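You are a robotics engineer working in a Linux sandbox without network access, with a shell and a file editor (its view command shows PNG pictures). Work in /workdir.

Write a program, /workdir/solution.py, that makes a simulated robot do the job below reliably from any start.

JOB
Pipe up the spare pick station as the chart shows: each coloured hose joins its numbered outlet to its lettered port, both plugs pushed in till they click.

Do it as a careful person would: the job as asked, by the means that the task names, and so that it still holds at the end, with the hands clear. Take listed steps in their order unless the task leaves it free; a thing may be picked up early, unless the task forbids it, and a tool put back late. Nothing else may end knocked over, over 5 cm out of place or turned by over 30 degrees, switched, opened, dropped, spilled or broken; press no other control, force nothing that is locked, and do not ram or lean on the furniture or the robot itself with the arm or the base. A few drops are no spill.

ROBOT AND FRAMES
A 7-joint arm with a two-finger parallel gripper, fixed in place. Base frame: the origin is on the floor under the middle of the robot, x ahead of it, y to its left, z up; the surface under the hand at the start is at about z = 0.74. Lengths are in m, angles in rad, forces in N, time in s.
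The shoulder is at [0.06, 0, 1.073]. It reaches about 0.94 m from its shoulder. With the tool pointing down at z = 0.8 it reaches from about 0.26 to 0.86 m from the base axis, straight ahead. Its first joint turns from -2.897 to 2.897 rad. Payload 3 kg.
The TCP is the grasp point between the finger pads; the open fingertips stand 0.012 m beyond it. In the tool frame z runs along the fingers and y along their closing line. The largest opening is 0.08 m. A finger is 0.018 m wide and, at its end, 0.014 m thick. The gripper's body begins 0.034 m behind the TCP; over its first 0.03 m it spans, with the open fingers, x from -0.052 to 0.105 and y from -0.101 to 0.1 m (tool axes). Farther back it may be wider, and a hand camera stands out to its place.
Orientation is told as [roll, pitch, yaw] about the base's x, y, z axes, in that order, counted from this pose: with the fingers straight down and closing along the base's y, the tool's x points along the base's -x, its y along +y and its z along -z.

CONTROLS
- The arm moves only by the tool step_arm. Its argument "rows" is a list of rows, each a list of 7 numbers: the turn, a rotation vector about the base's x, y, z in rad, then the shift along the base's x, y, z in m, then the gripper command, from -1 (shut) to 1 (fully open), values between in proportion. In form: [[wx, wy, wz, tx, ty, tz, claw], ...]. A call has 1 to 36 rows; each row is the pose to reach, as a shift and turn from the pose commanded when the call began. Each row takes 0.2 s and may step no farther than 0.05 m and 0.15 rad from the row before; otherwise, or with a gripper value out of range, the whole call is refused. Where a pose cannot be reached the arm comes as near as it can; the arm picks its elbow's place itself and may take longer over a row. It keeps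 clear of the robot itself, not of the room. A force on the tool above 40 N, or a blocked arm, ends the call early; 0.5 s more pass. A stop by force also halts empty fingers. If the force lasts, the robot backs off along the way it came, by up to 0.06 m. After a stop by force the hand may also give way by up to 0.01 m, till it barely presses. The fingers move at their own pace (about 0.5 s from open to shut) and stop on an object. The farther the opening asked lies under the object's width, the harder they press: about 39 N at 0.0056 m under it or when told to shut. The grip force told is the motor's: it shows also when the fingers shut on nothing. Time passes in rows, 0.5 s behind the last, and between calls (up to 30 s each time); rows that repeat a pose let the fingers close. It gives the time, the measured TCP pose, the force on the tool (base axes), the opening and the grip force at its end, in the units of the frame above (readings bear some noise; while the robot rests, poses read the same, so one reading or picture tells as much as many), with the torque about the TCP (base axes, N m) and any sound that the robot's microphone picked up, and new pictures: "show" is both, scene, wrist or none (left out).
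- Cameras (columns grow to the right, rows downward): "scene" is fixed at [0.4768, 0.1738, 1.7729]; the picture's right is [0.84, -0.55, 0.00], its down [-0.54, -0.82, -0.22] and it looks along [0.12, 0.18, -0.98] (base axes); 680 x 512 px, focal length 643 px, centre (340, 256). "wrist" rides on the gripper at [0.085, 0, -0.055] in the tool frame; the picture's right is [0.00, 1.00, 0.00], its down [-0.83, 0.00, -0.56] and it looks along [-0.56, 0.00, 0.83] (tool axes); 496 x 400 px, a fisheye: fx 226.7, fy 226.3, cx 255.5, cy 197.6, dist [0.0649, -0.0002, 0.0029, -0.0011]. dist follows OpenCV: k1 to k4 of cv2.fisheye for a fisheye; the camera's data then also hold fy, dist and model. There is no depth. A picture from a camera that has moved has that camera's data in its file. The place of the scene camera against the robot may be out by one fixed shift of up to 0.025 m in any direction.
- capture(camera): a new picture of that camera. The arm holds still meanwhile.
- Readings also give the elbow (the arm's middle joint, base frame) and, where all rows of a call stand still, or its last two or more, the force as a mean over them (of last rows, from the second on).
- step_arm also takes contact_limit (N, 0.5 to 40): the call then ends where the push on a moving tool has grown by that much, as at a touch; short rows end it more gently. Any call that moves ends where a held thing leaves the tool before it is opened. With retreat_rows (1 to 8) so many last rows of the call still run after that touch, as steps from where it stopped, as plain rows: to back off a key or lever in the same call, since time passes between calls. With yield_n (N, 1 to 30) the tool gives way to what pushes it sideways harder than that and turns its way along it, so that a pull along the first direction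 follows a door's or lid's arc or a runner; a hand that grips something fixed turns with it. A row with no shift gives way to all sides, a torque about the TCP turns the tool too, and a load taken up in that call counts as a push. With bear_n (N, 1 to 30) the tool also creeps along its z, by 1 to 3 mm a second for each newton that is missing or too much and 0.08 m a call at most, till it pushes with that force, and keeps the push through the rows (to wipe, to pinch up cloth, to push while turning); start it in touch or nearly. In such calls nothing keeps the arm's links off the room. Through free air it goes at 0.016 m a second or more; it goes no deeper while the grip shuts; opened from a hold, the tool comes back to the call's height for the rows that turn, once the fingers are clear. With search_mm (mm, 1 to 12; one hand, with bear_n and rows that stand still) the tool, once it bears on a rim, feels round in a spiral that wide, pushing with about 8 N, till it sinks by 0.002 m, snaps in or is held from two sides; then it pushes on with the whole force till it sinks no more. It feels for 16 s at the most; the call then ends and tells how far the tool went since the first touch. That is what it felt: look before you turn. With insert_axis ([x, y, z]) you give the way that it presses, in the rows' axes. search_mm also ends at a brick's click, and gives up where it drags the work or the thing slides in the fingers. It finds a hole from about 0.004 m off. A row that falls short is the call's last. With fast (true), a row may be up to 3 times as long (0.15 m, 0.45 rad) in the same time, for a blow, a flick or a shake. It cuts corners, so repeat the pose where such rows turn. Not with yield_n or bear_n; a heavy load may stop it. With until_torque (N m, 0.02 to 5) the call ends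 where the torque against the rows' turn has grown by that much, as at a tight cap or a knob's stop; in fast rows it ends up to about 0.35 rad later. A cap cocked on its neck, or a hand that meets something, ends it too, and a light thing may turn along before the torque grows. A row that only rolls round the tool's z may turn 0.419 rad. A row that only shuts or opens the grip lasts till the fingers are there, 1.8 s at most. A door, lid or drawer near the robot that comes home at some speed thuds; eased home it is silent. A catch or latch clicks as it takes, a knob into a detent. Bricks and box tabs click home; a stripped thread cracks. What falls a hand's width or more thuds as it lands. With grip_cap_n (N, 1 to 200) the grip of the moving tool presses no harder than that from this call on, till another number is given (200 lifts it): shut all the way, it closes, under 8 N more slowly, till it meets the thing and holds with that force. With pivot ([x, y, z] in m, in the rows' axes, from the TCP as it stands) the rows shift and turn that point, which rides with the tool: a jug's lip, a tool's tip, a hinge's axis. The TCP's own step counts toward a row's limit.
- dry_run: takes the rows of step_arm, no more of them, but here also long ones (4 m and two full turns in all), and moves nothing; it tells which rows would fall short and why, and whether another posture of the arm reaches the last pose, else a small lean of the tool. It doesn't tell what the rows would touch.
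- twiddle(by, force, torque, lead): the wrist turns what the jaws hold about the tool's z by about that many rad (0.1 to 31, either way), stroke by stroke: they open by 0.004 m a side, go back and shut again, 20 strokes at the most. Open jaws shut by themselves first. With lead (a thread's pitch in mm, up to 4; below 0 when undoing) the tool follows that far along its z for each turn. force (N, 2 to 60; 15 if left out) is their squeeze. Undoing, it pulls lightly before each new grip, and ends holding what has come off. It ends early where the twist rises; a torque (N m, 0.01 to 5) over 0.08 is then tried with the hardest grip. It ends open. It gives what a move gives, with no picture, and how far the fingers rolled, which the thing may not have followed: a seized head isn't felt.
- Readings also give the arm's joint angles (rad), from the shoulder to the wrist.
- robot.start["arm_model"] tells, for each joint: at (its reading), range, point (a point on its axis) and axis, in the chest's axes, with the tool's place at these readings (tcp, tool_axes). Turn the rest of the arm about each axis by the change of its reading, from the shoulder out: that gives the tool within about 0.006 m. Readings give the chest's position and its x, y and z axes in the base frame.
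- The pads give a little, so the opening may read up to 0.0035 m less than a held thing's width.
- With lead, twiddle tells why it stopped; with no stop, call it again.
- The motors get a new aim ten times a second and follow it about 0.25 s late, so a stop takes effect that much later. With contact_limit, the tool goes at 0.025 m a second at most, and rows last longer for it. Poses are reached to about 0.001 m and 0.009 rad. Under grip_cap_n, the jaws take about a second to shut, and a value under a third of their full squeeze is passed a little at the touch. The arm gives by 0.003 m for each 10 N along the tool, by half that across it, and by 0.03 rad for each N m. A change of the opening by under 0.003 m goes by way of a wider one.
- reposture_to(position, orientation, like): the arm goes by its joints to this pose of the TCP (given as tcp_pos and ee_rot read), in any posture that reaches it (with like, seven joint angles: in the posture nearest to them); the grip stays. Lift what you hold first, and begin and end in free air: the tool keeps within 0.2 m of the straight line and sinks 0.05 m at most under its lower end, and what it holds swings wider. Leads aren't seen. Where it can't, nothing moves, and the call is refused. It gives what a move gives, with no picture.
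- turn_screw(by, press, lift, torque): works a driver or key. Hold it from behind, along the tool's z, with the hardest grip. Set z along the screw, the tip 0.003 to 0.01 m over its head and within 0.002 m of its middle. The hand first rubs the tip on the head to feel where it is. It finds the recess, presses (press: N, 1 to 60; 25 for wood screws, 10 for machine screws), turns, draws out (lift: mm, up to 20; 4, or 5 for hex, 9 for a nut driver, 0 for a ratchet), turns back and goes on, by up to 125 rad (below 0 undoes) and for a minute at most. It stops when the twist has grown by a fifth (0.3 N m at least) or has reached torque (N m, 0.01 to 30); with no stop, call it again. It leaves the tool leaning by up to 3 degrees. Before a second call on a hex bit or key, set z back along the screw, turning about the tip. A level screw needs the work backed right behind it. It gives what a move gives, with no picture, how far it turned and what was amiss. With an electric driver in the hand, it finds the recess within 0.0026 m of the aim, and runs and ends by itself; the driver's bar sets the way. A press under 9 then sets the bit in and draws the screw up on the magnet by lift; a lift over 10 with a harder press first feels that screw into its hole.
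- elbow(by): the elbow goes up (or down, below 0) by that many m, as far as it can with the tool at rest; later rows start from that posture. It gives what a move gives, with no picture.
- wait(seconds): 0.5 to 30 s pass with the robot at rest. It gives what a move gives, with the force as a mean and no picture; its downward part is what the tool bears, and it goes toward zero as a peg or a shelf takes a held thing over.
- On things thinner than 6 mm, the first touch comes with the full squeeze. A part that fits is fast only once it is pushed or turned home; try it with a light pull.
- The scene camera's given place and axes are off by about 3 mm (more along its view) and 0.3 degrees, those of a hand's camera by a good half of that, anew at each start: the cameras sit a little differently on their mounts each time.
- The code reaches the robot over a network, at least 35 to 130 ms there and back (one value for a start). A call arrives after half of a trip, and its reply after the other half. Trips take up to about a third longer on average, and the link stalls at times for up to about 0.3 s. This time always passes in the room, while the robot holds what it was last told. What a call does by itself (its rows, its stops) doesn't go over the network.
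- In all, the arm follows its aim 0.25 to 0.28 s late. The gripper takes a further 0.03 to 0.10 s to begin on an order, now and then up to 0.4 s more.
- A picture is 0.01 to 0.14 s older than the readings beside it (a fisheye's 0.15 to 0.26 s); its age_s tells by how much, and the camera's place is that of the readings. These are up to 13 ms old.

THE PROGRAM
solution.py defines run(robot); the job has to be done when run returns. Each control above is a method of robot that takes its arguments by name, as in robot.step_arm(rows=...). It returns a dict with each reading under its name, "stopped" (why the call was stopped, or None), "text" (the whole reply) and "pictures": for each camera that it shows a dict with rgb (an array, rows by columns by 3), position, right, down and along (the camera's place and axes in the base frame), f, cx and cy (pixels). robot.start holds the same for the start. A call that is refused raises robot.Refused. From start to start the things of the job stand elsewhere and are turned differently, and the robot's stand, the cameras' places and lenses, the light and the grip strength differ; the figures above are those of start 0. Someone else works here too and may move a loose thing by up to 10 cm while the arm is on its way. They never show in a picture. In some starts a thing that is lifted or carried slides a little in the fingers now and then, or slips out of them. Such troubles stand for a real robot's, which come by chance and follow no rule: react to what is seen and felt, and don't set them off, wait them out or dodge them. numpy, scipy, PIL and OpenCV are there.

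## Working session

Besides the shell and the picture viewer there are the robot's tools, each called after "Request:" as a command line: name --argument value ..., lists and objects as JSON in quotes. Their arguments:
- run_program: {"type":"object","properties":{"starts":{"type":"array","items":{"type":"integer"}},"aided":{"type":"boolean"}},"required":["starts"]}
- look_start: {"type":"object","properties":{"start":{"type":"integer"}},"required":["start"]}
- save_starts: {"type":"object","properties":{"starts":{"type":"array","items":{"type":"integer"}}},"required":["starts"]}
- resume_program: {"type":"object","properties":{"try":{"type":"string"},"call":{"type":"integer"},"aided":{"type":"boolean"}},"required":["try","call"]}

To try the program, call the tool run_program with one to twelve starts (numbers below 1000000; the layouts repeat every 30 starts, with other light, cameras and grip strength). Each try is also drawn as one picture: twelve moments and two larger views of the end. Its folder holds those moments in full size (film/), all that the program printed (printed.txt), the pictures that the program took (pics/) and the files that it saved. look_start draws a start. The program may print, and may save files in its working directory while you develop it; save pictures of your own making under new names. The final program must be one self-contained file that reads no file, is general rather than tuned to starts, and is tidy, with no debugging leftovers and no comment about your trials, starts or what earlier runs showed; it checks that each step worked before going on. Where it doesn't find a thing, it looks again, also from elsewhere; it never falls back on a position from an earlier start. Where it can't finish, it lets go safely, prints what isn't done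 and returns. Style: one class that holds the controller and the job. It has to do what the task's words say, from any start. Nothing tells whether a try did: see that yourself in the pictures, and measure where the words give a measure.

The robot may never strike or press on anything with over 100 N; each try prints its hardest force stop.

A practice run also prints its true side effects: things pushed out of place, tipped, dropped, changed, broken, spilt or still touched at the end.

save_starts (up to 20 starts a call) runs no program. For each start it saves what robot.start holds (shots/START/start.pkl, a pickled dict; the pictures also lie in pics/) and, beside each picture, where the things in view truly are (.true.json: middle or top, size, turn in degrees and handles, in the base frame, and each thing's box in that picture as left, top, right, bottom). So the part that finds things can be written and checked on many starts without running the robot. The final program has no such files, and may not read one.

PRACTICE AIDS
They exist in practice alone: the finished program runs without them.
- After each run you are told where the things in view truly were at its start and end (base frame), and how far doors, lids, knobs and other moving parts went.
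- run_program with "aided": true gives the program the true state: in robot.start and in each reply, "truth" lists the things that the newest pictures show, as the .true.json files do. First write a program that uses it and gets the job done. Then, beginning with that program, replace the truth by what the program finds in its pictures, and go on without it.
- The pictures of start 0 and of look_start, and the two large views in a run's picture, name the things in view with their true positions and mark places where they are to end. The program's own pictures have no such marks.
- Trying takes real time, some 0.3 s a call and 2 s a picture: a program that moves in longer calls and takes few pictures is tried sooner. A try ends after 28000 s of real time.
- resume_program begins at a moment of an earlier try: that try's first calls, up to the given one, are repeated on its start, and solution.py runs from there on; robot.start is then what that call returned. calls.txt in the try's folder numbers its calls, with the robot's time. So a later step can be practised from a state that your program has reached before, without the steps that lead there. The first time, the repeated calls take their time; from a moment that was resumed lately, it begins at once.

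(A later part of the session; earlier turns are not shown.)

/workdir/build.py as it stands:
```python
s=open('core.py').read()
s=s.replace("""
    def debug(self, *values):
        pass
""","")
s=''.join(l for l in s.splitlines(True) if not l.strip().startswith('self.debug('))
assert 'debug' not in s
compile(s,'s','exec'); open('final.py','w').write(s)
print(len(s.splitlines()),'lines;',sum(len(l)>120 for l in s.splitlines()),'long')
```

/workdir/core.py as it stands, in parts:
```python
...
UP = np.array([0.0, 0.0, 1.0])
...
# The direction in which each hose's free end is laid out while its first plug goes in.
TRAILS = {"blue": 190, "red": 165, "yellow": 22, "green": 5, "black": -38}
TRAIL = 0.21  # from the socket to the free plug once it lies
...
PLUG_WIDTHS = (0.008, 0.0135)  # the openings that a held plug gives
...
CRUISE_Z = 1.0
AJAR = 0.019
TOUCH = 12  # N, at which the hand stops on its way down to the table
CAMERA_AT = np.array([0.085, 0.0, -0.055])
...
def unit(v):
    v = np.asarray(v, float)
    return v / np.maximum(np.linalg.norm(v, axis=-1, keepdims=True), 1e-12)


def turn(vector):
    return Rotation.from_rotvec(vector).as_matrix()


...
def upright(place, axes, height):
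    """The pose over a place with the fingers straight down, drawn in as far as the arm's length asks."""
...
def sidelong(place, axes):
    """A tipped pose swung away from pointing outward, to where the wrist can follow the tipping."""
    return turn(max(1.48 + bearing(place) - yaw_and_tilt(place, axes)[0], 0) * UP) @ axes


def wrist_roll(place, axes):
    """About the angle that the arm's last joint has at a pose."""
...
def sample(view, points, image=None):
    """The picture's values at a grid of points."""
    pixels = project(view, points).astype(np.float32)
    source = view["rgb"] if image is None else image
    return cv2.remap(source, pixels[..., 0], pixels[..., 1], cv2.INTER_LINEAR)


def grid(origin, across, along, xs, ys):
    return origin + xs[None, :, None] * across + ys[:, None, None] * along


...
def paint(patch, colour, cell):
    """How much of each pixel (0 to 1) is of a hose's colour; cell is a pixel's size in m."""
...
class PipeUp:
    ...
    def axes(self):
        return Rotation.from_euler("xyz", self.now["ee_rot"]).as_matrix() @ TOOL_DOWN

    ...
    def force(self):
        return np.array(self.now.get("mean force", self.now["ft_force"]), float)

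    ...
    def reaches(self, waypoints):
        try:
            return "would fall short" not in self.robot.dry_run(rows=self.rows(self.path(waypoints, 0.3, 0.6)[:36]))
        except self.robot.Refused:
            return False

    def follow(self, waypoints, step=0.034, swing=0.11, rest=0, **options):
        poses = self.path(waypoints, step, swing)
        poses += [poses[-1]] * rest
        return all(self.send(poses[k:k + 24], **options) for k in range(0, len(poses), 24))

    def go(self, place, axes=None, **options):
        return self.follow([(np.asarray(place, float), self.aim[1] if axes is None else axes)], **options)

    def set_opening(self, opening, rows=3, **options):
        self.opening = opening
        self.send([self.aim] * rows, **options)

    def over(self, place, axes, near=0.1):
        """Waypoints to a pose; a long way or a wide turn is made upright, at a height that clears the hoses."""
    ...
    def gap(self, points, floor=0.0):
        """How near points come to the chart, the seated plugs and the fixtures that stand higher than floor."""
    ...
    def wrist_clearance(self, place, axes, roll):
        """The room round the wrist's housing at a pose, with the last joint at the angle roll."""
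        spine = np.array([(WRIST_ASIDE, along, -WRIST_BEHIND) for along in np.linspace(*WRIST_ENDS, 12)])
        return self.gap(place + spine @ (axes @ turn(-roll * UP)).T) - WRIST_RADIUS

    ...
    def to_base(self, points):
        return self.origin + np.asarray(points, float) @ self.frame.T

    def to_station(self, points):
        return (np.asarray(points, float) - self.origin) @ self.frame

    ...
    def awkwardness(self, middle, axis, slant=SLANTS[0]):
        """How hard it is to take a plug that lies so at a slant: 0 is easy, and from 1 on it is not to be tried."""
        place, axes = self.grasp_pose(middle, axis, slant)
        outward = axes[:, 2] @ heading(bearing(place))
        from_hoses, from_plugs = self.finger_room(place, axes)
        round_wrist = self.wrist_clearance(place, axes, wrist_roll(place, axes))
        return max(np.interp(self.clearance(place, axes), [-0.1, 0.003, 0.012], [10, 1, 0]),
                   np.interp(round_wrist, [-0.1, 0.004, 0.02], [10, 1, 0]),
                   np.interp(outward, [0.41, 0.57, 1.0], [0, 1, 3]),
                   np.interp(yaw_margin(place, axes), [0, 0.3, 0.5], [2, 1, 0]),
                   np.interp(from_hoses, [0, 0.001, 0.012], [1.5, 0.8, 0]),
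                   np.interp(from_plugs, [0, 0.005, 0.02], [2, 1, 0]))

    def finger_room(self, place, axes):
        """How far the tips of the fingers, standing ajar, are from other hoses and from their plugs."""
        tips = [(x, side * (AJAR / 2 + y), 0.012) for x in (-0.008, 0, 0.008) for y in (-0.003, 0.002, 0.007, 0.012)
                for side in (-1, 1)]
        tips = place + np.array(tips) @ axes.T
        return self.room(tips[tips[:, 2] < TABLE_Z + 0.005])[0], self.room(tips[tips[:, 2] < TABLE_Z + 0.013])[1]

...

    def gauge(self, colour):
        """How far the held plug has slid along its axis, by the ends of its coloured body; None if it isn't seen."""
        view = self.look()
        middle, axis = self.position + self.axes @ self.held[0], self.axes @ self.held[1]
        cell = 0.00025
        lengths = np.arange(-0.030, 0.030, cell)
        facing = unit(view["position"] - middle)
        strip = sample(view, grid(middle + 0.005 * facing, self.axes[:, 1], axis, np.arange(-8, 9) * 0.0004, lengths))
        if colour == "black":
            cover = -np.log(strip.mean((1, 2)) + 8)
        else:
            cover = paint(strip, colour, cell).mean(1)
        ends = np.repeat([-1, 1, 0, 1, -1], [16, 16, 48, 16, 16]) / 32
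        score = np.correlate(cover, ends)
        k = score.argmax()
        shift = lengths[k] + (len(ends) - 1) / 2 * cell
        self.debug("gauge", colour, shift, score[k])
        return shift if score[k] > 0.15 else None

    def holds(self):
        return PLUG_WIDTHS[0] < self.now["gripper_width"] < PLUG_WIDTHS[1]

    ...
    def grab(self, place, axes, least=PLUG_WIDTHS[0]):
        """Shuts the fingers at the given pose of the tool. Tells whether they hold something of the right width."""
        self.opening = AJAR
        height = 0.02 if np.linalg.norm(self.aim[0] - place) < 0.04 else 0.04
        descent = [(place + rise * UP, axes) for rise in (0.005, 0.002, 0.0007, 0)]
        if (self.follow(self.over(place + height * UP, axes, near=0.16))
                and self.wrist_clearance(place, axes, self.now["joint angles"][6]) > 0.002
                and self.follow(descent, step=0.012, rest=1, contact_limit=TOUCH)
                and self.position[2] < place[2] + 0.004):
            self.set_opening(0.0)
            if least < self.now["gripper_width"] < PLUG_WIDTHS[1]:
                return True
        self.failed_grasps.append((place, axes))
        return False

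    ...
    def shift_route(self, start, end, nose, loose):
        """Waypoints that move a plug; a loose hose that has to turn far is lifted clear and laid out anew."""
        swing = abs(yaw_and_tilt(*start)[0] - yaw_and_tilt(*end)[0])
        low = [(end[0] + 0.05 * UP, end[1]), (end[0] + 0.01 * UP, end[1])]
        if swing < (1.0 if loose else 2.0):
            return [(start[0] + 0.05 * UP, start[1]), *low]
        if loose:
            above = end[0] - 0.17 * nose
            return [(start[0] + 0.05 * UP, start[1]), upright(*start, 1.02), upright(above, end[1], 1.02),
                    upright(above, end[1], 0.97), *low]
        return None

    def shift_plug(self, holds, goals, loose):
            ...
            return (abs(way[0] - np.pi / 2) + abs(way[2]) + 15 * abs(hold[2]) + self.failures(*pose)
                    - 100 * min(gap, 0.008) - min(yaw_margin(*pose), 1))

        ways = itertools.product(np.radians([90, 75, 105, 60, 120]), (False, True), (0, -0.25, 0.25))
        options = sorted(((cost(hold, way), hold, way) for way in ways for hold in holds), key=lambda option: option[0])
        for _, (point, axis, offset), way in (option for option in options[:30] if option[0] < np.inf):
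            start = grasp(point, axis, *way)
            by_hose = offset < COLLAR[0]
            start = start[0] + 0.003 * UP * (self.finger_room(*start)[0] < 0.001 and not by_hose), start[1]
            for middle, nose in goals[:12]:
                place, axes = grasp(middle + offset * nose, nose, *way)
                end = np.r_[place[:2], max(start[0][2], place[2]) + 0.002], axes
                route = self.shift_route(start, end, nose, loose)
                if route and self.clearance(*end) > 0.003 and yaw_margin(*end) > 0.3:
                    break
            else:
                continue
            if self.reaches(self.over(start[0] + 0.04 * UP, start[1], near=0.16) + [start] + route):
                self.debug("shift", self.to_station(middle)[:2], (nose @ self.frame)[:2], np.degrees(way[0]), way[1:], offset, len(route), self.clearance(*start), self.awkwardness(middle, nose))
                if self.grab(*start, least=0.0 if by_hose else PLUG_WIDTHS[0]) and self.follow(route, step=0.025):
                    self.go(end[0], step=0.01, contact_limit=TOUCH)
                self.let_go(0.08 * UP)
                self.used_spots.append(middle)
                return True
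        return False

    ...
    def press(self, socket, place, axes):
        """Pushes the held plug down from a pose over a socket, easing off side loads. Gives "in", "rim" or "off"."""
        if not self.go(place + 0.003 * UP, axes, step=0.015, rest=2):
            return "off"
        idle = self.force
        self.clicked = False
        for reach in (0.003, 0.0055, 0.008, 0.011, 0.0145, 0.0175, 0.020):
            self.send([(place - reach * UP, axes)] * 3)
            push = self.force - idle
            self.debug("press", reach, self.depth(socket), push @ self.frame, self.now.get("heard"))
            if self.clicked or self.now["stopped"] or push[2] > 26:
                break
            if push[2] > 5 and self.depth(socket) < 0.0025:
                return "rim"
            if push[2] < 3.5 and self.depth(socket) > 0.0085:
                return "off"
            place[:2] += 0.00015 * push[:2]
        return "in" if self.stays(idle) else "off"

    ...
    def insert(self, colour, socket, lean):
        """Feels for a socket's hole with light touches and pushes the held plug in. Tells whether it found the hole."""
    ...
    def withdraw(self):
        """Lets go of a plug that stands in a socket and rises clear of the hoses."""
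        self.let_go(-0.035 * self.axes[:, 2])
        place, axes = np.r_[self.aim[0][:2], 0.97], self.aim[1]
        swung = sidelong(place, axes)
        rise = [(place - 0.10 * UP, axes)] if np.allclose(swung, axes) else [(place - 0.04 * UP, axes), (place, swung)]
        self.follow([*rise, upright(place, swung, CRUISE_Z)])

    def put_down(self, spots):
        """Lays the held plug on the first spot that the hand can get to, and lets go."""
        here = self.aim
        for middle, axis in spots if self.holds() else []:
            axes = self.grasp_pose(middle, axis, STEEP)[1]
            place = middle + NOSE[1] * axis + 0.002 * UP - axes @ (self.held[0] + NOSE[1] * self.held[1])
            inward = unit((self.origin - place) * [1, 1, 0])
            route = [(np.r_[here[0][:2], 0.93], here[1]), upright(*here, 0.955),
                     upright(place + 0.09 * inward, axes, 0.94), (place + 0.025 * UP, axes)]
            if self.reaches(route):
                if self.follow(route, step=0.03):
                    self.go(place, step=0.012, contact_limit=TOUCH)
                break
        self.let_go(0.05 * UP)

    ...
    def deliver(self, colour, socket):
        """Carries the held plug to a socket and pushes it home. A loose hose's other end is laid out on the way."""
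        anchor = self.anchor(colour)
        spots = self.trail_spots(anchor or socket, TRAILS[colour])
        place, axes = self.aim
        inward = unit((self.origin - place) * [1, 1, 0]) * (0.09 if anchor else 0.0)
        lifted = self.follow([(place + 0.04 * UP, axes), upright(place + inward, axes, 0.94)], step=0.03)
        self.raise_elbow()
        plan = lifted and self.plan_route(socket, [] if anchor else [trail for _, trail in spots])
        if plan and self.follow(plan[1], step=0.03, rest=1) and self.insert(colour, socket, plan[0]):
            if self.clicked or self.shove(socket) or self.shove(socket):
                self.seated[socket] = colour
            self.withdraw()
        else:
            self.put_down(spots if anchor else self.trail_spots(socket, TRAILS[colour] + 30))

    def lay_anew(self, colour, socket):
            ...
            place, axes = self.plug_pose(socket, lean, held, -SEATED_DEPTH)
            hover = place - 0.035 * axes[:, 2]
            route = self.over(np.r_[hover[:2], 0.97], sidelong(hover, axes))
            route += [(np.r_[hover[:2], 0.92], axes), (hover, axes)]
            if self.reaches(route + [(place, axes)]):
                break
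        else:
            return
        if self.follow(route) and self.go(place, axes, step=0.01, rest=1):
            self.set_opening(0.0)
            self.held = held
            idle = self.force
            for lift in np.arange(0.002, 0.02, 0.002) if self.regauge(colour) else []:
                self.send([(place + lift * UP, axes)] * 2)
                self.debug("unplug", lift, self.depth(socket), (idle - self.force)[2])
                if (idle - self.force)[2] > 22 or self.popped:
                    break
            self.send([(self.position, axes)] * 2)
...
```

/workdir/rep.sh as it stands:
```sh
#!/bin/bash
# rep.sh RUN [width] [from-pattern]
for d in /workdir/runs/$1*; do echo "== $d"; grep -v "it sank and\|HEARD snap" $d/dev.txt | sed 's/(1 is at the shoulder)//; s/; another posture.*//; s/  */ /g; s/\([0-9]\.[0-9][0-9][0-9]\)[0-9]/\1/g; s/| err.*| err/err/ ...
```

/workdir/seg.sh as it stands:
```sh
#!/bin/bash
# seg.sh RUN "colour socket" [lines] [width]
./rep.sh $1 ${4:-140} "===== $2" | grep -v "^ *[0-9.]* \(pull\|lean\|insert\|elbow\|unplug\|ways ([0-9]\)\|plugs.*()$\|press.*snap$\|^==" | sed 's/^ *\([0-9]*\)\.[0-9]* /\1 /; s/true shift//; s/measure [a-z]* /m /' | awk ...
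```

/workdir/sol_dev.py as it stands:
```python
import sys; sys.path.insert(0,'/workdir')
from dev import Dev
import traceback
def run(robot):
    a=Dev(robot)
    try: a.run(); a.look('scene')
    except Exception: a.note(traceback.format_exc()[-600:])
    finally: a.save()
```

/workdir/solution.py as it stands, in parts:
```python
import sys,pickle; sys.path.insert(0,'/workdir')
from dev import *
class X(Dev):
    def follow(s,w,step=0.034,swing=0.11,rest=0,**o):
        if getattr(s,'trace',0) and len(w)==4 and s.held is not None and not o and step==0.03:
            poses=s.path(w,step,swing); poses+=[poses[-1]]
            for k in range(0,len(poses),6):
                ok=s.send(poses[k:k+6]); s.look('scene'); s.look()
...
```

```bash
cd /workdir && grep -l leant runs/035*/dev.txt; grep -v "^[a-zA-Z]" runs/035_start42/calls_dev.txt | tail -7 | cut -c1-140; grep "short\|fell" runs/035_start42/calls_dev.txt | tail -2 | cut -c1-300; echo; ./seg.sh 035_start59 "yellow 4" 14 130; grep -v "^[a-zA-Z]" runs/035_start59/calls_dev.txt | awk '$1>608 && $1<640' | cut -c1-140
```

```text
runs/035_start59/dev.txt
 756.0 3 [ 0.002 -0.057  0.809] F [0.36, -1.49, -7.71] w 0.0101 q [ 0.7   0.14 -0.32  2.87  2.36  0.81 -2.97] {}
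 757.0 2 [ 0.002 -0.057  0.809] F [-3.4, -3.4, 3.9] w 0.0101 q [ 0.7   0.14 -0.32  2.87  2.36  0.82 -2.97] {}
 758.4 2 [ 0.002 -0.057  0.809] F [-0.29, -0.07, -0.18] w 0.0192 q [ 0.7   0.14 -0.32  2.87  2.36  0.82 -2.97] {}
 759.6 2 [ 0.01  -0.084  0.831] F [0.0, 0.3, -0.1] w 0.0192 q [ 0.66 -0.   -0.35  2.95  2.26  0.75 -2.94] {}
 763.6 21 [ 0.008 -0.083  0.947] F [-0.04, -0.25, 0.12] w 0.0192 q [ 1.68 -1.28 -1.38  2.66  2.26 -0.57 -3.64] {}
 765.4 10 [ 0.007 -0.083  0.959] F [-0.18, 0.22, -0.04] w 0.0192 q [ 1.7  -1.13 -1.31  2.64  2.37 -0.57 -3.64] {}
 767.0 3 [ 0.007 -0.083  0.959] F [-0.11, -0.18, -0.13] w 0.08 q [ 1.7  -1.13 -1.31  2.64  2.37 -0.57 -3.64] {}

577 ===== yellow 4
581 plugs yellow .240 .030 (([.252 .022] [ .977 -.212]))
587 m err [ 1. -.3 -.2] yaw -.3 z .745 pitch 2.8 lk .96
587 way 51.000 .000 .013 .016
592 SHORT .001 .004 [ .91 .96 -.61 1.77 -.41 .51 -1.25] 
592 KEY ((the forearm leant on something, up to 6 N ))
593 SHORT .000 .000 [ .91 .96 -.61 1.78 -.41 .51 -1.25] 
593 KEY ((the forearm leant on something, up to 5 N ))
594 SHORT .001 .002 [ .95 .86 -.64 1.82 -.4 .56 -1.31] 
594 KEY ((the forearm leant on something, up to 4 N ))
601 plugs yellow .240 .030 (([.255 .023] [ .981 -.193]))
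605 m err [ .9 .2 -.5] yaw .2 z .745 pitch -3.1 lk .97
605 way 44.000 14.729 .009 .033
613 flat True -.000 [-.27 -.06 2.43]
 610.8 7 [0.248 0.024 0.755] F [-0.1, 0.7, 0.4] w 0.0195 q [ 0.76  0.89 -0.48  1.81 -1.1   0.43 -0.9 ] {'contact_limit': 12}
 612.2 3 [0.248 0.024 0.755] F [0.18, -0.08, 0.24] w 0.0106 q [ 0.76  0.89 -0.48  1.81 -1.1   0.43 -0.9 ] {}
 613.4 3 [0.248 0.024 0.755] F [-0.27, -0.06, 2.43] w 0.0106 q [ 0.76  0.89 -0.48  1.81 -1.1   0.43 -0.9 ] {}
 614.3 1 [0.247 0.023 0.756] F [0.3, -0.7, 0.3] w 0.0106 q [ 0.77  0.88 -0.48  1.81 -1.1   0.44 -0.9 ] {}
 617.1 10 [0.158 0.015 0.94 ] F [0.3, 0.0, -0.1] w 0.0106 q [ 0.22  0.36  0.16  1.94 -0.07  0.84 -2.  ] {}
 621.4 18 [0.046 0.056 0.872] F [-0.5, -0.2, -0.3] w 0.0106 q [ 0.24  0.96  0.35  1.17  0.09  1.72 -2.61] {}
 623.2 5 [0.046 0.058 0.831] F [0.16, 0.19, -0.36] w 0.0106 q [ 0.25  1.04  0.34  1.12  0.07  1.69 -2.62] {}
 624.4 3 [0.047 0.056 0.825] F [0.82, 1.74, 1.52] w 0.0106 q [ 0.25  1.04  0.34  1.13  0.07  1.68 -2.63] {}
 625.6 3 [0.047 0.056 0.822] F [-1.14, 0.29, 4.7] w 0.0106 q [ 0.25  1.05  0.34  1.13  0.07  1.67 -2.63] {}
 626.8 3 [0.047 0.056 0.821] F [-0.64, -0.55, 8.15] w 0.0106 q [ 0.25  1.05  0.34  1.13  0.07  1.67 -2.63] {}
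 628.0 3 [0.047 0.056 0.82 ] F [-1.22, -1.29, 12.45] w 0.0105 q [ 0.25  1.05  0.34  1.13  0.07  1.67 -2.64] {}
 629.2 3 [0.047 0.057 0.816] F [-0.96, -1.34, 12.41] w 0.0105 q [ 0.25  1.06  0.34  1.13  0.06  1.67 -2.64] {}
 630.4 3 [0.047 0.057 0.816] F [3.36, 2.86, -0.37] w 0.0105 q [ 0.25  1.05  0.34  1.14  0.06  1.65 -2.64] {}
 631.7 3 [0.047 0.057 0.816] F [5.07, 4.22, -4.97] w 0.0105 q [ 0.25  1.05  0.34  1.15  0.06  1.65 -2.64] {}
 632.7 2 [0.047 0.057 0.816] F [2.9, 2.5, 2.2] w 0.0105 q [ 0.25  1.05  0.34  1.14  0.06  1.65 -2.64] {}
 634.3 2 [0.047 0.057 0.816] F [-0.23, 0.0, -0.16] w 0.0195 q [ 0.25  1.05  0.34  1.14  0.06  1.65 -2.64] {}
 636.1 2 [0.062 0.073 0.841] F [-0.21, -0.02, 0.2] w 0.0195 q [ 0.27  1.13  0.34  0.94  0.05  1.79 -2.62] {}
 639.2 8 [0.063 0.072 1.001] F [0.13, 0.0, -0.06] w 0.0195 q [ 0.24  0.36  0.34  1.79 -0.13  1.02 -2.51] {}
```

```bash
cd /workdir && cat > t_wr.py <<'E'
import pickle,glob,re,numpy as np
from core import *
np.set_printoptions(precision=3,suppress=True,linewidth=200)
S=pickle.load(open('shots/0/start.pkl','rb')); M=S['arm_model']
J=M['joints'] if 'joints' in M else None
print({k:(type(v).__name__) for k,v in M.items()}); print(J[0] if J else M)
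E
python3 t_wr.py | cut -c1-900; grep -l "arm_model" *.py
```

```text
{'at': 'list', 'range': 'list', 'point': 'list', 'axis': 'list', 'slides': 'list', 'tcp': 'list', 'tool_axes': 'list'}
{'at': [0.8779, -0.2892, 0.00401, 2.37086, 0.00122, 1.05994, 0.88122], 'range': [[-2.86234, 2.86234], [-1.72788, 1.72788], [-2.86234, 2.86234], [0.10472, 3.03687], [-2.86234, 2.86234], [-0.57596, 3.12414], [-3.64774, 2.07694]], 'point': [[0.06, 0.0, 0.0], [0.06, 0.0, 0.0], [0.0024, -0.0694, 0.3029], [0.0527, -0.0083, 0.3264], [0.2914, 0.2813, 0.2106], [0.2914, 0.2813, 0.2106], [0.3474, 0.3492, 0.1036]], 'axis': [[0.0, 0.0, 1.0], [-0.7694, 0.6388, 0.0], [-0.1822, -0.2195, 0.9585], [-0.7718, 0.6358, -0.0011], [0.5551, 0.673, -0.4889], [-0.7715, 0.6363, -0.0001], [0.0, -0.0001, -1.0]], 'slides': [False, False, False, False, False, False, False], 'tcp': [0.3474, 0.3492, 0.0036], 'tool_axes': [[-1.0, 0.0, 0.0], [0.0, 1.0, -0.0001], [0.0, -0.0001, -1.0]]}
kin.py
t_wr.py
```

```bash
cd /workdir && cat kin.py | head -30; cat > t_wr.py <<'E'
import pickle,glob,re,numpy as np
from core import *
np.set_printoptions(precision=3,suppress=True,linewidth=200)
S=pickle.load(open('shots/0/start.pkl','rb')); M=S['arm_model']; CH=np.array([0,0,1.0731])
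def fk(q):
    R=np.eye(3); t=np.zeros(3); P=[];A=[]
    for k in range(7):
        p=np.array(M['point'][k]); ax=np.array(M['axis'][k]); P.append(R@p+t+CH); A.append(R@ax)
        r=turn(ax*(q[k]-M['at'][k])); t=t+R@(p-r@p); R=R@r
    return np.array(P),np.array(A),R@M['tcp']+t+CH,R@np.array(M['tool_axes']).T
class R: pass
r=R(); r.start=S; a=PipeUp(r); out=[]
for d in sorted(glob.glob('runs/03[1245]_start*')):
    L=pickle.load(open(d+'/log.pkl','rb')); a.origin,a.frame=L[-1]['origin'],L[-1]['frame']; a.chart=(a.to_base([0,.5,.74]),a.frame)
    lean={float(l.split()[0]):int(re.search(r'up to (\d+)',l)[1]) for l in open(d+'/dev.txt') if 'leant' in l}
    for l in open(d+'/calls_dev.txt'):
        m=re.match(r' *([\d.]+) \d+ \[(.*?)\] F.* q \[(.*?)\]',l)
        if not m: continue
        t=float(m[1]); p=np.array(m[2].split(),float); q=np.array(m[3].split(),float)
        if p[2]>.775 and t not in lean: continue
        a.seated=[x for x in L if x['t']<=t+.01][-1]['seated']
        P,A,tcp,ax=fk(q); tcp=a.to_base(p)
        c=a.wrist_clearance(tcp,ax,q[6]); pr=a.wrist_clearance(tcp,ax,wrist_roll(tcp,ax))
        fore=a.gap(np.linspace(P[3],P[4],30))
        if c<.025 or t in lean: out.append((c,d[5:8]+d[-2:],t,lean.get(t,0),pr,fore,a.to_station(P[4]),a.to_station(P[4]+.1*A[5]),a.to_station(P[4]-.1*A[5]),''.join(a.seated)))
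last=None
for o in sorted(out,key=lambda o:(o[1],o[2])):
    if last and last[1]==o[1] and abs(last[2]-o[2])<6 and bool(last[3])==bool(o[3]): continue
    last=o; print(o[1],round(o[2]),'N',o[3],'c %.3f pred %.3f fore %.3f'%(o[0],o[4],o[5]),o[6],o[7],o[9])
E
python3 t_wr.py
```

```text
import numpy as np,pickle
from lib0 import *
class Kin:
    def __init__(s,start):
        m=start['arm_model']; c=np.array(start['chest position'])
        s.at=np.array(m['at']); s.lim=np.array(m['range']); s.pt=np.array(m['point'])+c; s.ax=np.array([unit(a) for a in m['axis']])
        s.tcp=np.array(m['tcp'])+c; s.tR=Rot.from_matrix(np.array(m['tool_axes']).T).as_matrix()
    def fk(s,q):
        Rs=Rot.from_rotvec(s.ax*(q-s.at)[:,None]).as_matrix()
        R=np.eye(3); t=np.zeros(3); A=np.empty((7,3)); P=np.empty((7,3))
        for i in range(7):
            A[i]=R@s.ax[i]; P[i]=R@s.pt[i]+t
            t=t+R@(s.pt[i]-Rs[i]@s.pt[i]); R=R@Rs[i]
        p=R@s.tcp+t
        return p,R@s.tR,np.vstack([np.cross(A,p-P).T,A.T]),P
    def ik(s,p,R,q,margin=0.05,it=60):
        q=np.array(q,float); lo=s.lim[:,0]+margin; hi=s.lim[:,1]-margin; lo[3]=0.35
        for k in range(it):
            pp,RR,J,_=s.fk(q); e=np.r_[p-pp,0.3*Rot.from_matrix(R@RR.T).as_rotvec()]; J[3:]*=0.3
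            if np.linalg.norm(e)<5e-4: return q
            free=np.ones(7,bool)
            for _ in range(3):
                Jf=J*free; dq=Jf.T@np.linalg.solve(Jf@Jf.T+1e-4*np.eye(6),e)
                bad=((q<=lo)&(dq<0))|((q>=hi)&(dq>0))
                if not bad.any(): break
                free&=~bad
            q=np.clip(q+dq*min(1,0.4/(abs(dq).max()+1e-9)),lo,hi)
        return None
    def solve(s,p,R):
        hd=np.arctan2(p[1],p[0]-0.06); sols=[]
03131 587 N 0 c 0.025 pred 0.019 fore 0.124 [ 0.147 -0.071  0.939] [ 0.069 -0.1    0.884] 12ABDE
03131 648 N 5 c -0.001 pred 0.001 fore 0.109 [ 0.139 -0.042  0.927] [ 0.066 -0.074  0.866] 12ABDE3
03131 649 N 0 c -0.001 pred 0.001 fore 0.109 [ 0.139 -0.042  0.927] [ 0.066 -0.074  0.866] 12ABDE3
03131 650 N 4 c -0.003 pred 0.000 fore 0.110 [ 0.137 -0.041  0.929] [ 0.066 -0.073  0.867] 12ABDE3
03131 651 N 0 c -0.001 pred 0.001 fore 0.109 [ 0.139 -0.042  0.927] [ 0.066 -0.074  0.866] 12ABDE3
03131 658 N 0 c -0.002 pred -0.000 fore 0.107 [ 0.139 -0.039  0.925] [ 0.067 -0.071  0.864] 12ABDE3
03131 665 N 0 c -0.004 pred -0.001 fore 0.115 [ 0.144 -0.039  0.933] [ 0.073 -0.071  0.87 ] 12ABDE3
03135 621 N 5 c 0.009 pred 0.124 fore 0.091 [ 0.051 -0.03   0.909] [-0.019  0.037  0.887] 12ABDE345
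03136 429 N 7 c 0.008 pred 0.017 fore 0.116 [ 0.12  -0.038  0.937] [ 0.044 -0.061  0.877] 12ABDE
03136 431 N 0 c 0.008 pred 0.017 fore 0.114 [ 0.119 -0.038  0.935] [ 0.044 -0.063  0.874] 12ABDE
03136 437 N 4 c 0.293 pred 0.294 fore 0.347 [0.045 0.049 1.165] [-0.045  0.09   1.182] 12ABDE
03136 472 N 19 c -0.005 pred 0.010 fore 0.104 [ 0.118 -0.037  0.925] [ 0.049 -0.069  0.86 ] 12ABDE3
03136 474 N 0 c -0.005 pred 0.011 fore 0.104 [ 0.113 -0.035  0.925] [ 0.044 -0.068  0.86 ] 12ABDE3
03136 475 N 16 c -0.003 pred 0.013 fore 0.104 [ 0.113 -0.035  0.925] [ 0.044 -0.068  0.86 ] 12ABDE3
03137 600 N 0 c 0.016 pred 0.018 fore 0.120 [ 0.129 -0.04   0.94 ] [ 0.053 -0.073  0.884] 12ABDE3
03137 609 N 0 c 0.017 pred 0.017 fore 0.118 [ 0.125 -0.038  0.938] [ 0.049 -0.071  0.883] 12ABDE3
03140 584 N 0 c 0.000 pred 0.099 fore 0.089 [ 0.123 -0.099  0.898] [ 0.042 -0.098  0.839] 12ABDE345
03141 532 N 0 c 0.015 pred 0.028 fore 0.129 [ 0.133 -0.008  0.943] [ 0.077 -0.068  0.886] 12ABDE3
03143 427 N 0 c 0.024 pred 0.032 fore 0.114 [ 0.102 -0.066  0.935] [ 0.022 -0.076  0.876] 12ABDE
03143 466 N 0 c 0.008 pred 0.014 fore 0.111 [ 0.11  -0.046  0.932] [ 0.033 -0.064  0.871] 12ABDE3
03143 474 N 0 c 0.008 pred 0.014 fore 0.109 [ 0.111 -0.047  0.93 ] [ 0.034 -0.066  0.869] 12ABDE3
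03143 482 N 0 c 0.006 pred 0.013 fore 0.111 [ 0.116 -0.046  0.932] [ 0.039 -0.065  0.871] 12ABDE3
03143 505 N 0 c 0.011 pred 0.010 fore 0.116 [ 0.128 -0.035  0.936] [ 0.051 -0.061  0.878] 12ABDE3
03145 574 N 0 c 0.012 pred 0.008 fore 0.123 [ 0.131 -0.021  0.941] [ 0.058 -0.058  0.883] 12ABDE3
03231 541 N 0 c 0.022 pred 0.022 fore 0.138 [ 0.157 -0.027  0.952] [ 0.073 -0.034  0.898] 12ABDE
03231 850 N 0 c 0.024 pred 0.011 fore 0.126 [ 0.141 -0.046  0.945] [ 0.068 -0.085  0.888] 12ABDE345
03237 646 N 0 c 0.022 pred 0.020 fore 0.129 [ 0.129 -0.009  0.944] [ 0.049 -0.037  0.89 ] 12ABDE3
03243 476 N 0 c 0.017 pred 0.016 fore 0.115 [ 0.124 -0.05   0.935] [ 0.049 -0.081  0.878] 12ABDE3
03433 1151 N 0 c 0.018 pred 0.014 fore 0.118 [ 0.141 -0.039  0.936] [ 0.075 -0.087  0.878] 12ABDE3
03433 1158 N 0 c 0.018 pred 0.013 fore 0.120 [ 0.14  -0.04   0.939] [ 0.074 -0.089  0.881] 12ABDE3
03446 958 N 13 c -0.010 pred 0.048 fore 0.112 [ 0.141 -0.045  0.93 ] [ 0.07  -0.065  0.862] 12ABDE345
03449 608 N 0 c 0.017 pred 0.042 fore 0.120 [ 0.125 -0.042  0.941] [ 0.042 -0.049  0.884] 12ABDE
03449 649 N 0 c 0.014 pred 0.044 fore 0.107 [ 0.096 -0.032  0.927] [ 0.018 -0.042  0.865] 12ABDE3
03450 517 N 0 c 0.018 pred 0.020 fore 0.119 [ 0.123 -0.03   0.939] [ 0.046 -0.062  0.883] 12ABDE3
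03457 666 N 0 c 0.017 pred 0.013 fore 0.120 [ 0.125 -0.026  0.939] [ 0.051 -0.065  0.884] 12ABDE3
03458 484 N 0 c 0.021 pred 0.021 fore 0.131 [0.125 0.001 0.943] [ 0.049 -0.033  0.887] 12ABDE
03459 560 N 0 c 0.025 pred 0.024 fore 0.123 [ 0.139 -0.052  0.942] [ 0.056 -0.073  0.89 ] 12ABDE
03459 910 N 0 c -0.001 pred 0.015 fore 0.115 [ 0.141 -0.046  0.933] [ 0.07  -0.072  0.868] 12ABDE345
03533 552 N 0 c 0.016 pred 0.018 fore 0.117 [ 0.122 -0.032  0.937] [ 0.043 -0.056  0.881] 12ABDE3
03548 521 N 0 c 0.015 pred 0.042 fore 0.116 [ 0.125 -0.042  0.937] [ 0.053 -0.08   0.879] 12ABDE
03551 582 N 0 c 0.018 pred 0.018 fore 0.129 [ 0.134 -0.033  0.948] [ 0.057 -0.064  0.892] 12ABDE3
03557 720 N 0 c 0.018 pred 0.020 fore 0.120 [ 0.12  -0.029  0.94 ] [ 0.041 -0.055  0.884] 12ABDE3
03557 836 N 0 c 0.007 pred 0.077 fore 0.095 [ 0.118 -0.118  0.892] [ 0.038 -0.102  0.835] 12ABDE345
03557 844 N 0 c 0.009 pred 0.078 fore 0.099 [ 0.117 -0.118  0.897] [ 0.037 -0.103  0.839] 12ABDE345
03558 559 N 0 c 0.020 pred 0.024 fore 0.125 [ 0.128 -0.029  0.944] [ 0.053 -0.065  0.889] 12ABDE3
03559 593 N 6 c 0.008 pred 0.017 fore 0.117 [ 0.122 -0.034  0.938] [ 0.044 -0.05   0.878] 12ABDE3
```

```bash
cd /workdir && python3 - <<'E'
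s=open('core.py').read()
def rep(a,b):
    global s
    assert s.count(a)==1,(s.count(a),a)
    s=s.replace(a,b)
rep('''TRAILS = {"blue": 190, "red": 165,''','''TRAILS = {"blue": 200, "red": 162,''')
rep('''np.interp(round_wrist, [-0.1, 0.004, 0.02], [10, 1, 0])''','''np.interp(round_wrist, [-0.1, 0.012, 0.03], [10, 1, 0])''')
rep('''self.now["joint angles"][6]) > 0.002''','''self.now["joint angles"][6]) > 0.012''')
a=s.index('    def gauge('); b=s.index('    def holds(')
s=s[:a]+'''    def gauge(self, colour):
        """How far the held plug has slid along its axis; None if it isn't seen, or not alone between the fingers."""
        view = self.look()
        middle, axis = self.position + self.axes @ self.held[0], self.axes @ self.held[1]
        cell = 0.00025
        widths, lengths = np.arange(-24, 25) * cell, np.arange(-0.030, 0.030, cell)
        facing = unit(view["position"] - middle)
        strip = sample(view, grid(middle + 0.005 * facing, self.axes[:, 1], axis, widths, lengths))
        cover = -np.log(strip.mean(2) + 8) if colour == "black" else paint(strip, colour, cell)
        ends = np.repeat([-1, 1, 0, 1, -1], [16, 16, 48, 16, 16]) / 32
        score = np.correlate(cover[:, 12:37].mean(1), ends)
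        k = score.argmax()
        body = cover[k + 40:k + 88].mean(0)
        centred = colour == "black" or abs(body @ widths) < 0.00125 * body.sum()
        self.debug("gauge", colour, lengths[k] + (len(ends) - 1) / 2 * cell, score[k], "off %.1f" % (1000 * body @ widths / body.sum()), centred)
        return lengths[k] + (len(ends) - 1) / 2 * cell if score[k] > 0.15 and centred else None

'''+s[b:]
rep('''        if (self.follow(self.over(place + height * UP, axes, near=0.16))
''','''        if (self.follow(self.over(place + height * UP, axes, near=0.16))
''')
rep('''            self.set_opening(0.0)
            if least <''','''            if self.force[2] > 3:
                self.go(self.position + 0.0004 * UP, axes)
            self.set_opening(0.0)
            if least <''')
rep('''            start = start[0] + 0.003 * UP * (self.finger_room(*start)[0] < 0.001 and not by_hose), start[1]
''','''            if not by_hose:
                start = start[0] + (0.003 if self.finger_room(*start)[0] < 0.001 else 0.0015) * UP, start[1]
''')
rep('''        if not self.go(place + 0.003 * UP, axes, step=0.015, rest=2):
''','''        if not self.go(place + 0.003 * UP, axes, step=0.015, rest=2, contact_limit=TOUCH):
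''')
rep('''        if plan and self.follow(plan[1], step=0.03, rest=1) and self.insert(colour, socket, plan[0]):
''','''        if plan and self.creep_in(plan[1]) and self.insert(colour, socket, plan[0]):
''')
rep('''        if self.follow(route) and self.go(place, axes, step=0.01, rest=1):
''','''        if self.creep_in(route + [(place, axes)]):
''')
rep('''                     upright(place + 0.09 * inward, axes, 0.94), (place + 0.025 * UP, axes)]
            if self.reaches(route):
                if self.follow(route, step=0.03):
                    self.go(place, step=0.012, contact_limit=TOUCH)
                break
''','''                     upright(place + 0.09 * inward, axes, 0.94), (place + 0.04 * UP, axes), (place, axes)]
            if self.reaches(route):
                self.creep_in(route)
                break
''')
rep('''    def set_opening(self''','''    def creep_in(self, waypoints):
        """Follows waypoints, and goes the last leg slowly and no farther than to a touch."""
        return self.follow(waypoints[:-1], step=0.03) and self.go(*waypoints[-1], rest=1, contact_limit=TOUCH)

    def set_opening(self''')
rep('''                if self.grab(*start, least=0.0 if by_hose else PLUG_WIDTHS[0]) and self.follow(route, step=0.025):
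                    self.go(end[0], step=0.01, contact_limit=TOUCH)
''','''                if self.grab(*start, least=0.0 if by_hose else PLUG_WIDTHS[0]):
                    self.creep_in(route + [end])
''')
rep('''        low = [(end[0] + 0.05 * UP, end[1]), (end[0] + 0.01 * UP, end[1])]
        if swing < (1.0 if loose else 2.0):
            return [(start[0] + 0.05 * UP, start[1]), *low]
        if loose:
            above = end[0] - 0.17 * nose
            return [(start[0] + 0.05 * UP, start[1]), upright(*start, 1.02), upright(above, end[1], 1.02),
                    upright(above, end[1], 0.97), *low]
''','''        lift, lower = [(start[0] + 0.05 * UP, start[1])], [(end[0] + rise * UP, end[1]) for rise in (0.05, 0.025, 0)]
        if swing < (1.0 if loose else 2.0):
            return lift + lower
        if loose:
            above = end[0] - 0.17 * nose
            return [*lift, upright(*start, 1.02), upright(above, end[1], 1.02), upright(above, end[1], 0.97), *lower]
''')
rep("self.creep_in(route + [end])","self.creep_in(route)")
rep('''TOUCH = 12  # N, at which the hand stops on its way down to the table''','''TOUCH = 12  # the push in N at which the hand stops when it comes down on something''')
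rep('''        place, axes = np.r_[self.aim[0][:2], 0.97], self.aim[1]
        swung = sidelong(place, axes)
        rise = [(place - 0.10 * UP, axes)] if np.allclose(swung, axes) else [(place - 0.04 * UP, axes), (place, swung)]
''','''        place, axes = np.r_[self.aim[0][:2], 0.935], self.aim[1]
        swung = sidelong(place, axes)
        rise = [(place - 0.065 * UP, axes)] if np.allclose(swung, axes) else [(place - 0.035 * UP, axes), (place, swung)]
''')
open('core.py','w').write(s)
E
python3 build.py; cat > t_g.py <<'E'
import pickle,glob,re,numpy as np
import core,core_v8
out=[]
for d in sorted(glob.glob('runs/03[45]_start*')):
    L=pickle.load(open(d+'/log.pkl','rb'))
    G=[(float(l.split()[0]),l.split()[2]) for l in open(d+'/dev.txt') if ' gauge ' in l[:14]]
    for p in L:
        if not p['tag'].startswith('gauge') or p['held'] is None: continue
        g=[c for t,c in G if abs(t-p['t'])<.3]
        if not g: continue
        res=[]
        for M in (core,core_v8):
            class Z(M.PipeUp):
                position=p['tool'][0]; axes=p['tool'][1]
                def look(s): return {**p,'rgb':np.float32(p['rgb'])}
                def debug(s,*a): s.last=a
            z=Z.__new__(Z); z.held=p['held']; res.append(z.gauge(g[0]))
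            if M is core: off=abs(float(z.last[4].split()[1])) if g[0]!='black' else 0
        if None in res or abs(res[0]-res[1])>.0006 or off>.9: print(d[5:],p['t'],g[0],res,off)
        out.append(off)
print(len(out))
E
python3 t_g.py
```

```text
1229 lines; 1 long
035_start50 246.4 red [None, np.float64(-0.0003749999999999847)] 1.7
538
```

```bash
cd /workdir && awk 'length>120' final.py; python3 - <<'E'
s=open('/workdir/core.py').read()
a='''        rise = [(place - 0.065 * UP, axes)] if np.allclose(swung, axes) else [(place - 0.035 * UP, axes), (place, swung)]
        self.follow([*rise, upright(place, swung, CRUISE_Z)])
'''
b='''        swing = [(place - 0.035 * UP, axes), (place, swung)]
        rise = [(place - 0.065 * UP, axes)] if np.allclose(swung, axes) else swing
        self.follow([*rise, upright(place, swung, CRUISE_Z)])
'''
assert a in s; open('/workdir/core.py','w').write(s.replace(a,b))
E
python3 build.py; cp sol_dev.py solution.py; cp core.py core_v9.py
```

```text
        rise = [(place - 0.065 * UP, axes)] if np.allclose(swung, axes) else [(place - 0.035 * UP, axes), (place, swung)]
1230 lines; 0 long
```

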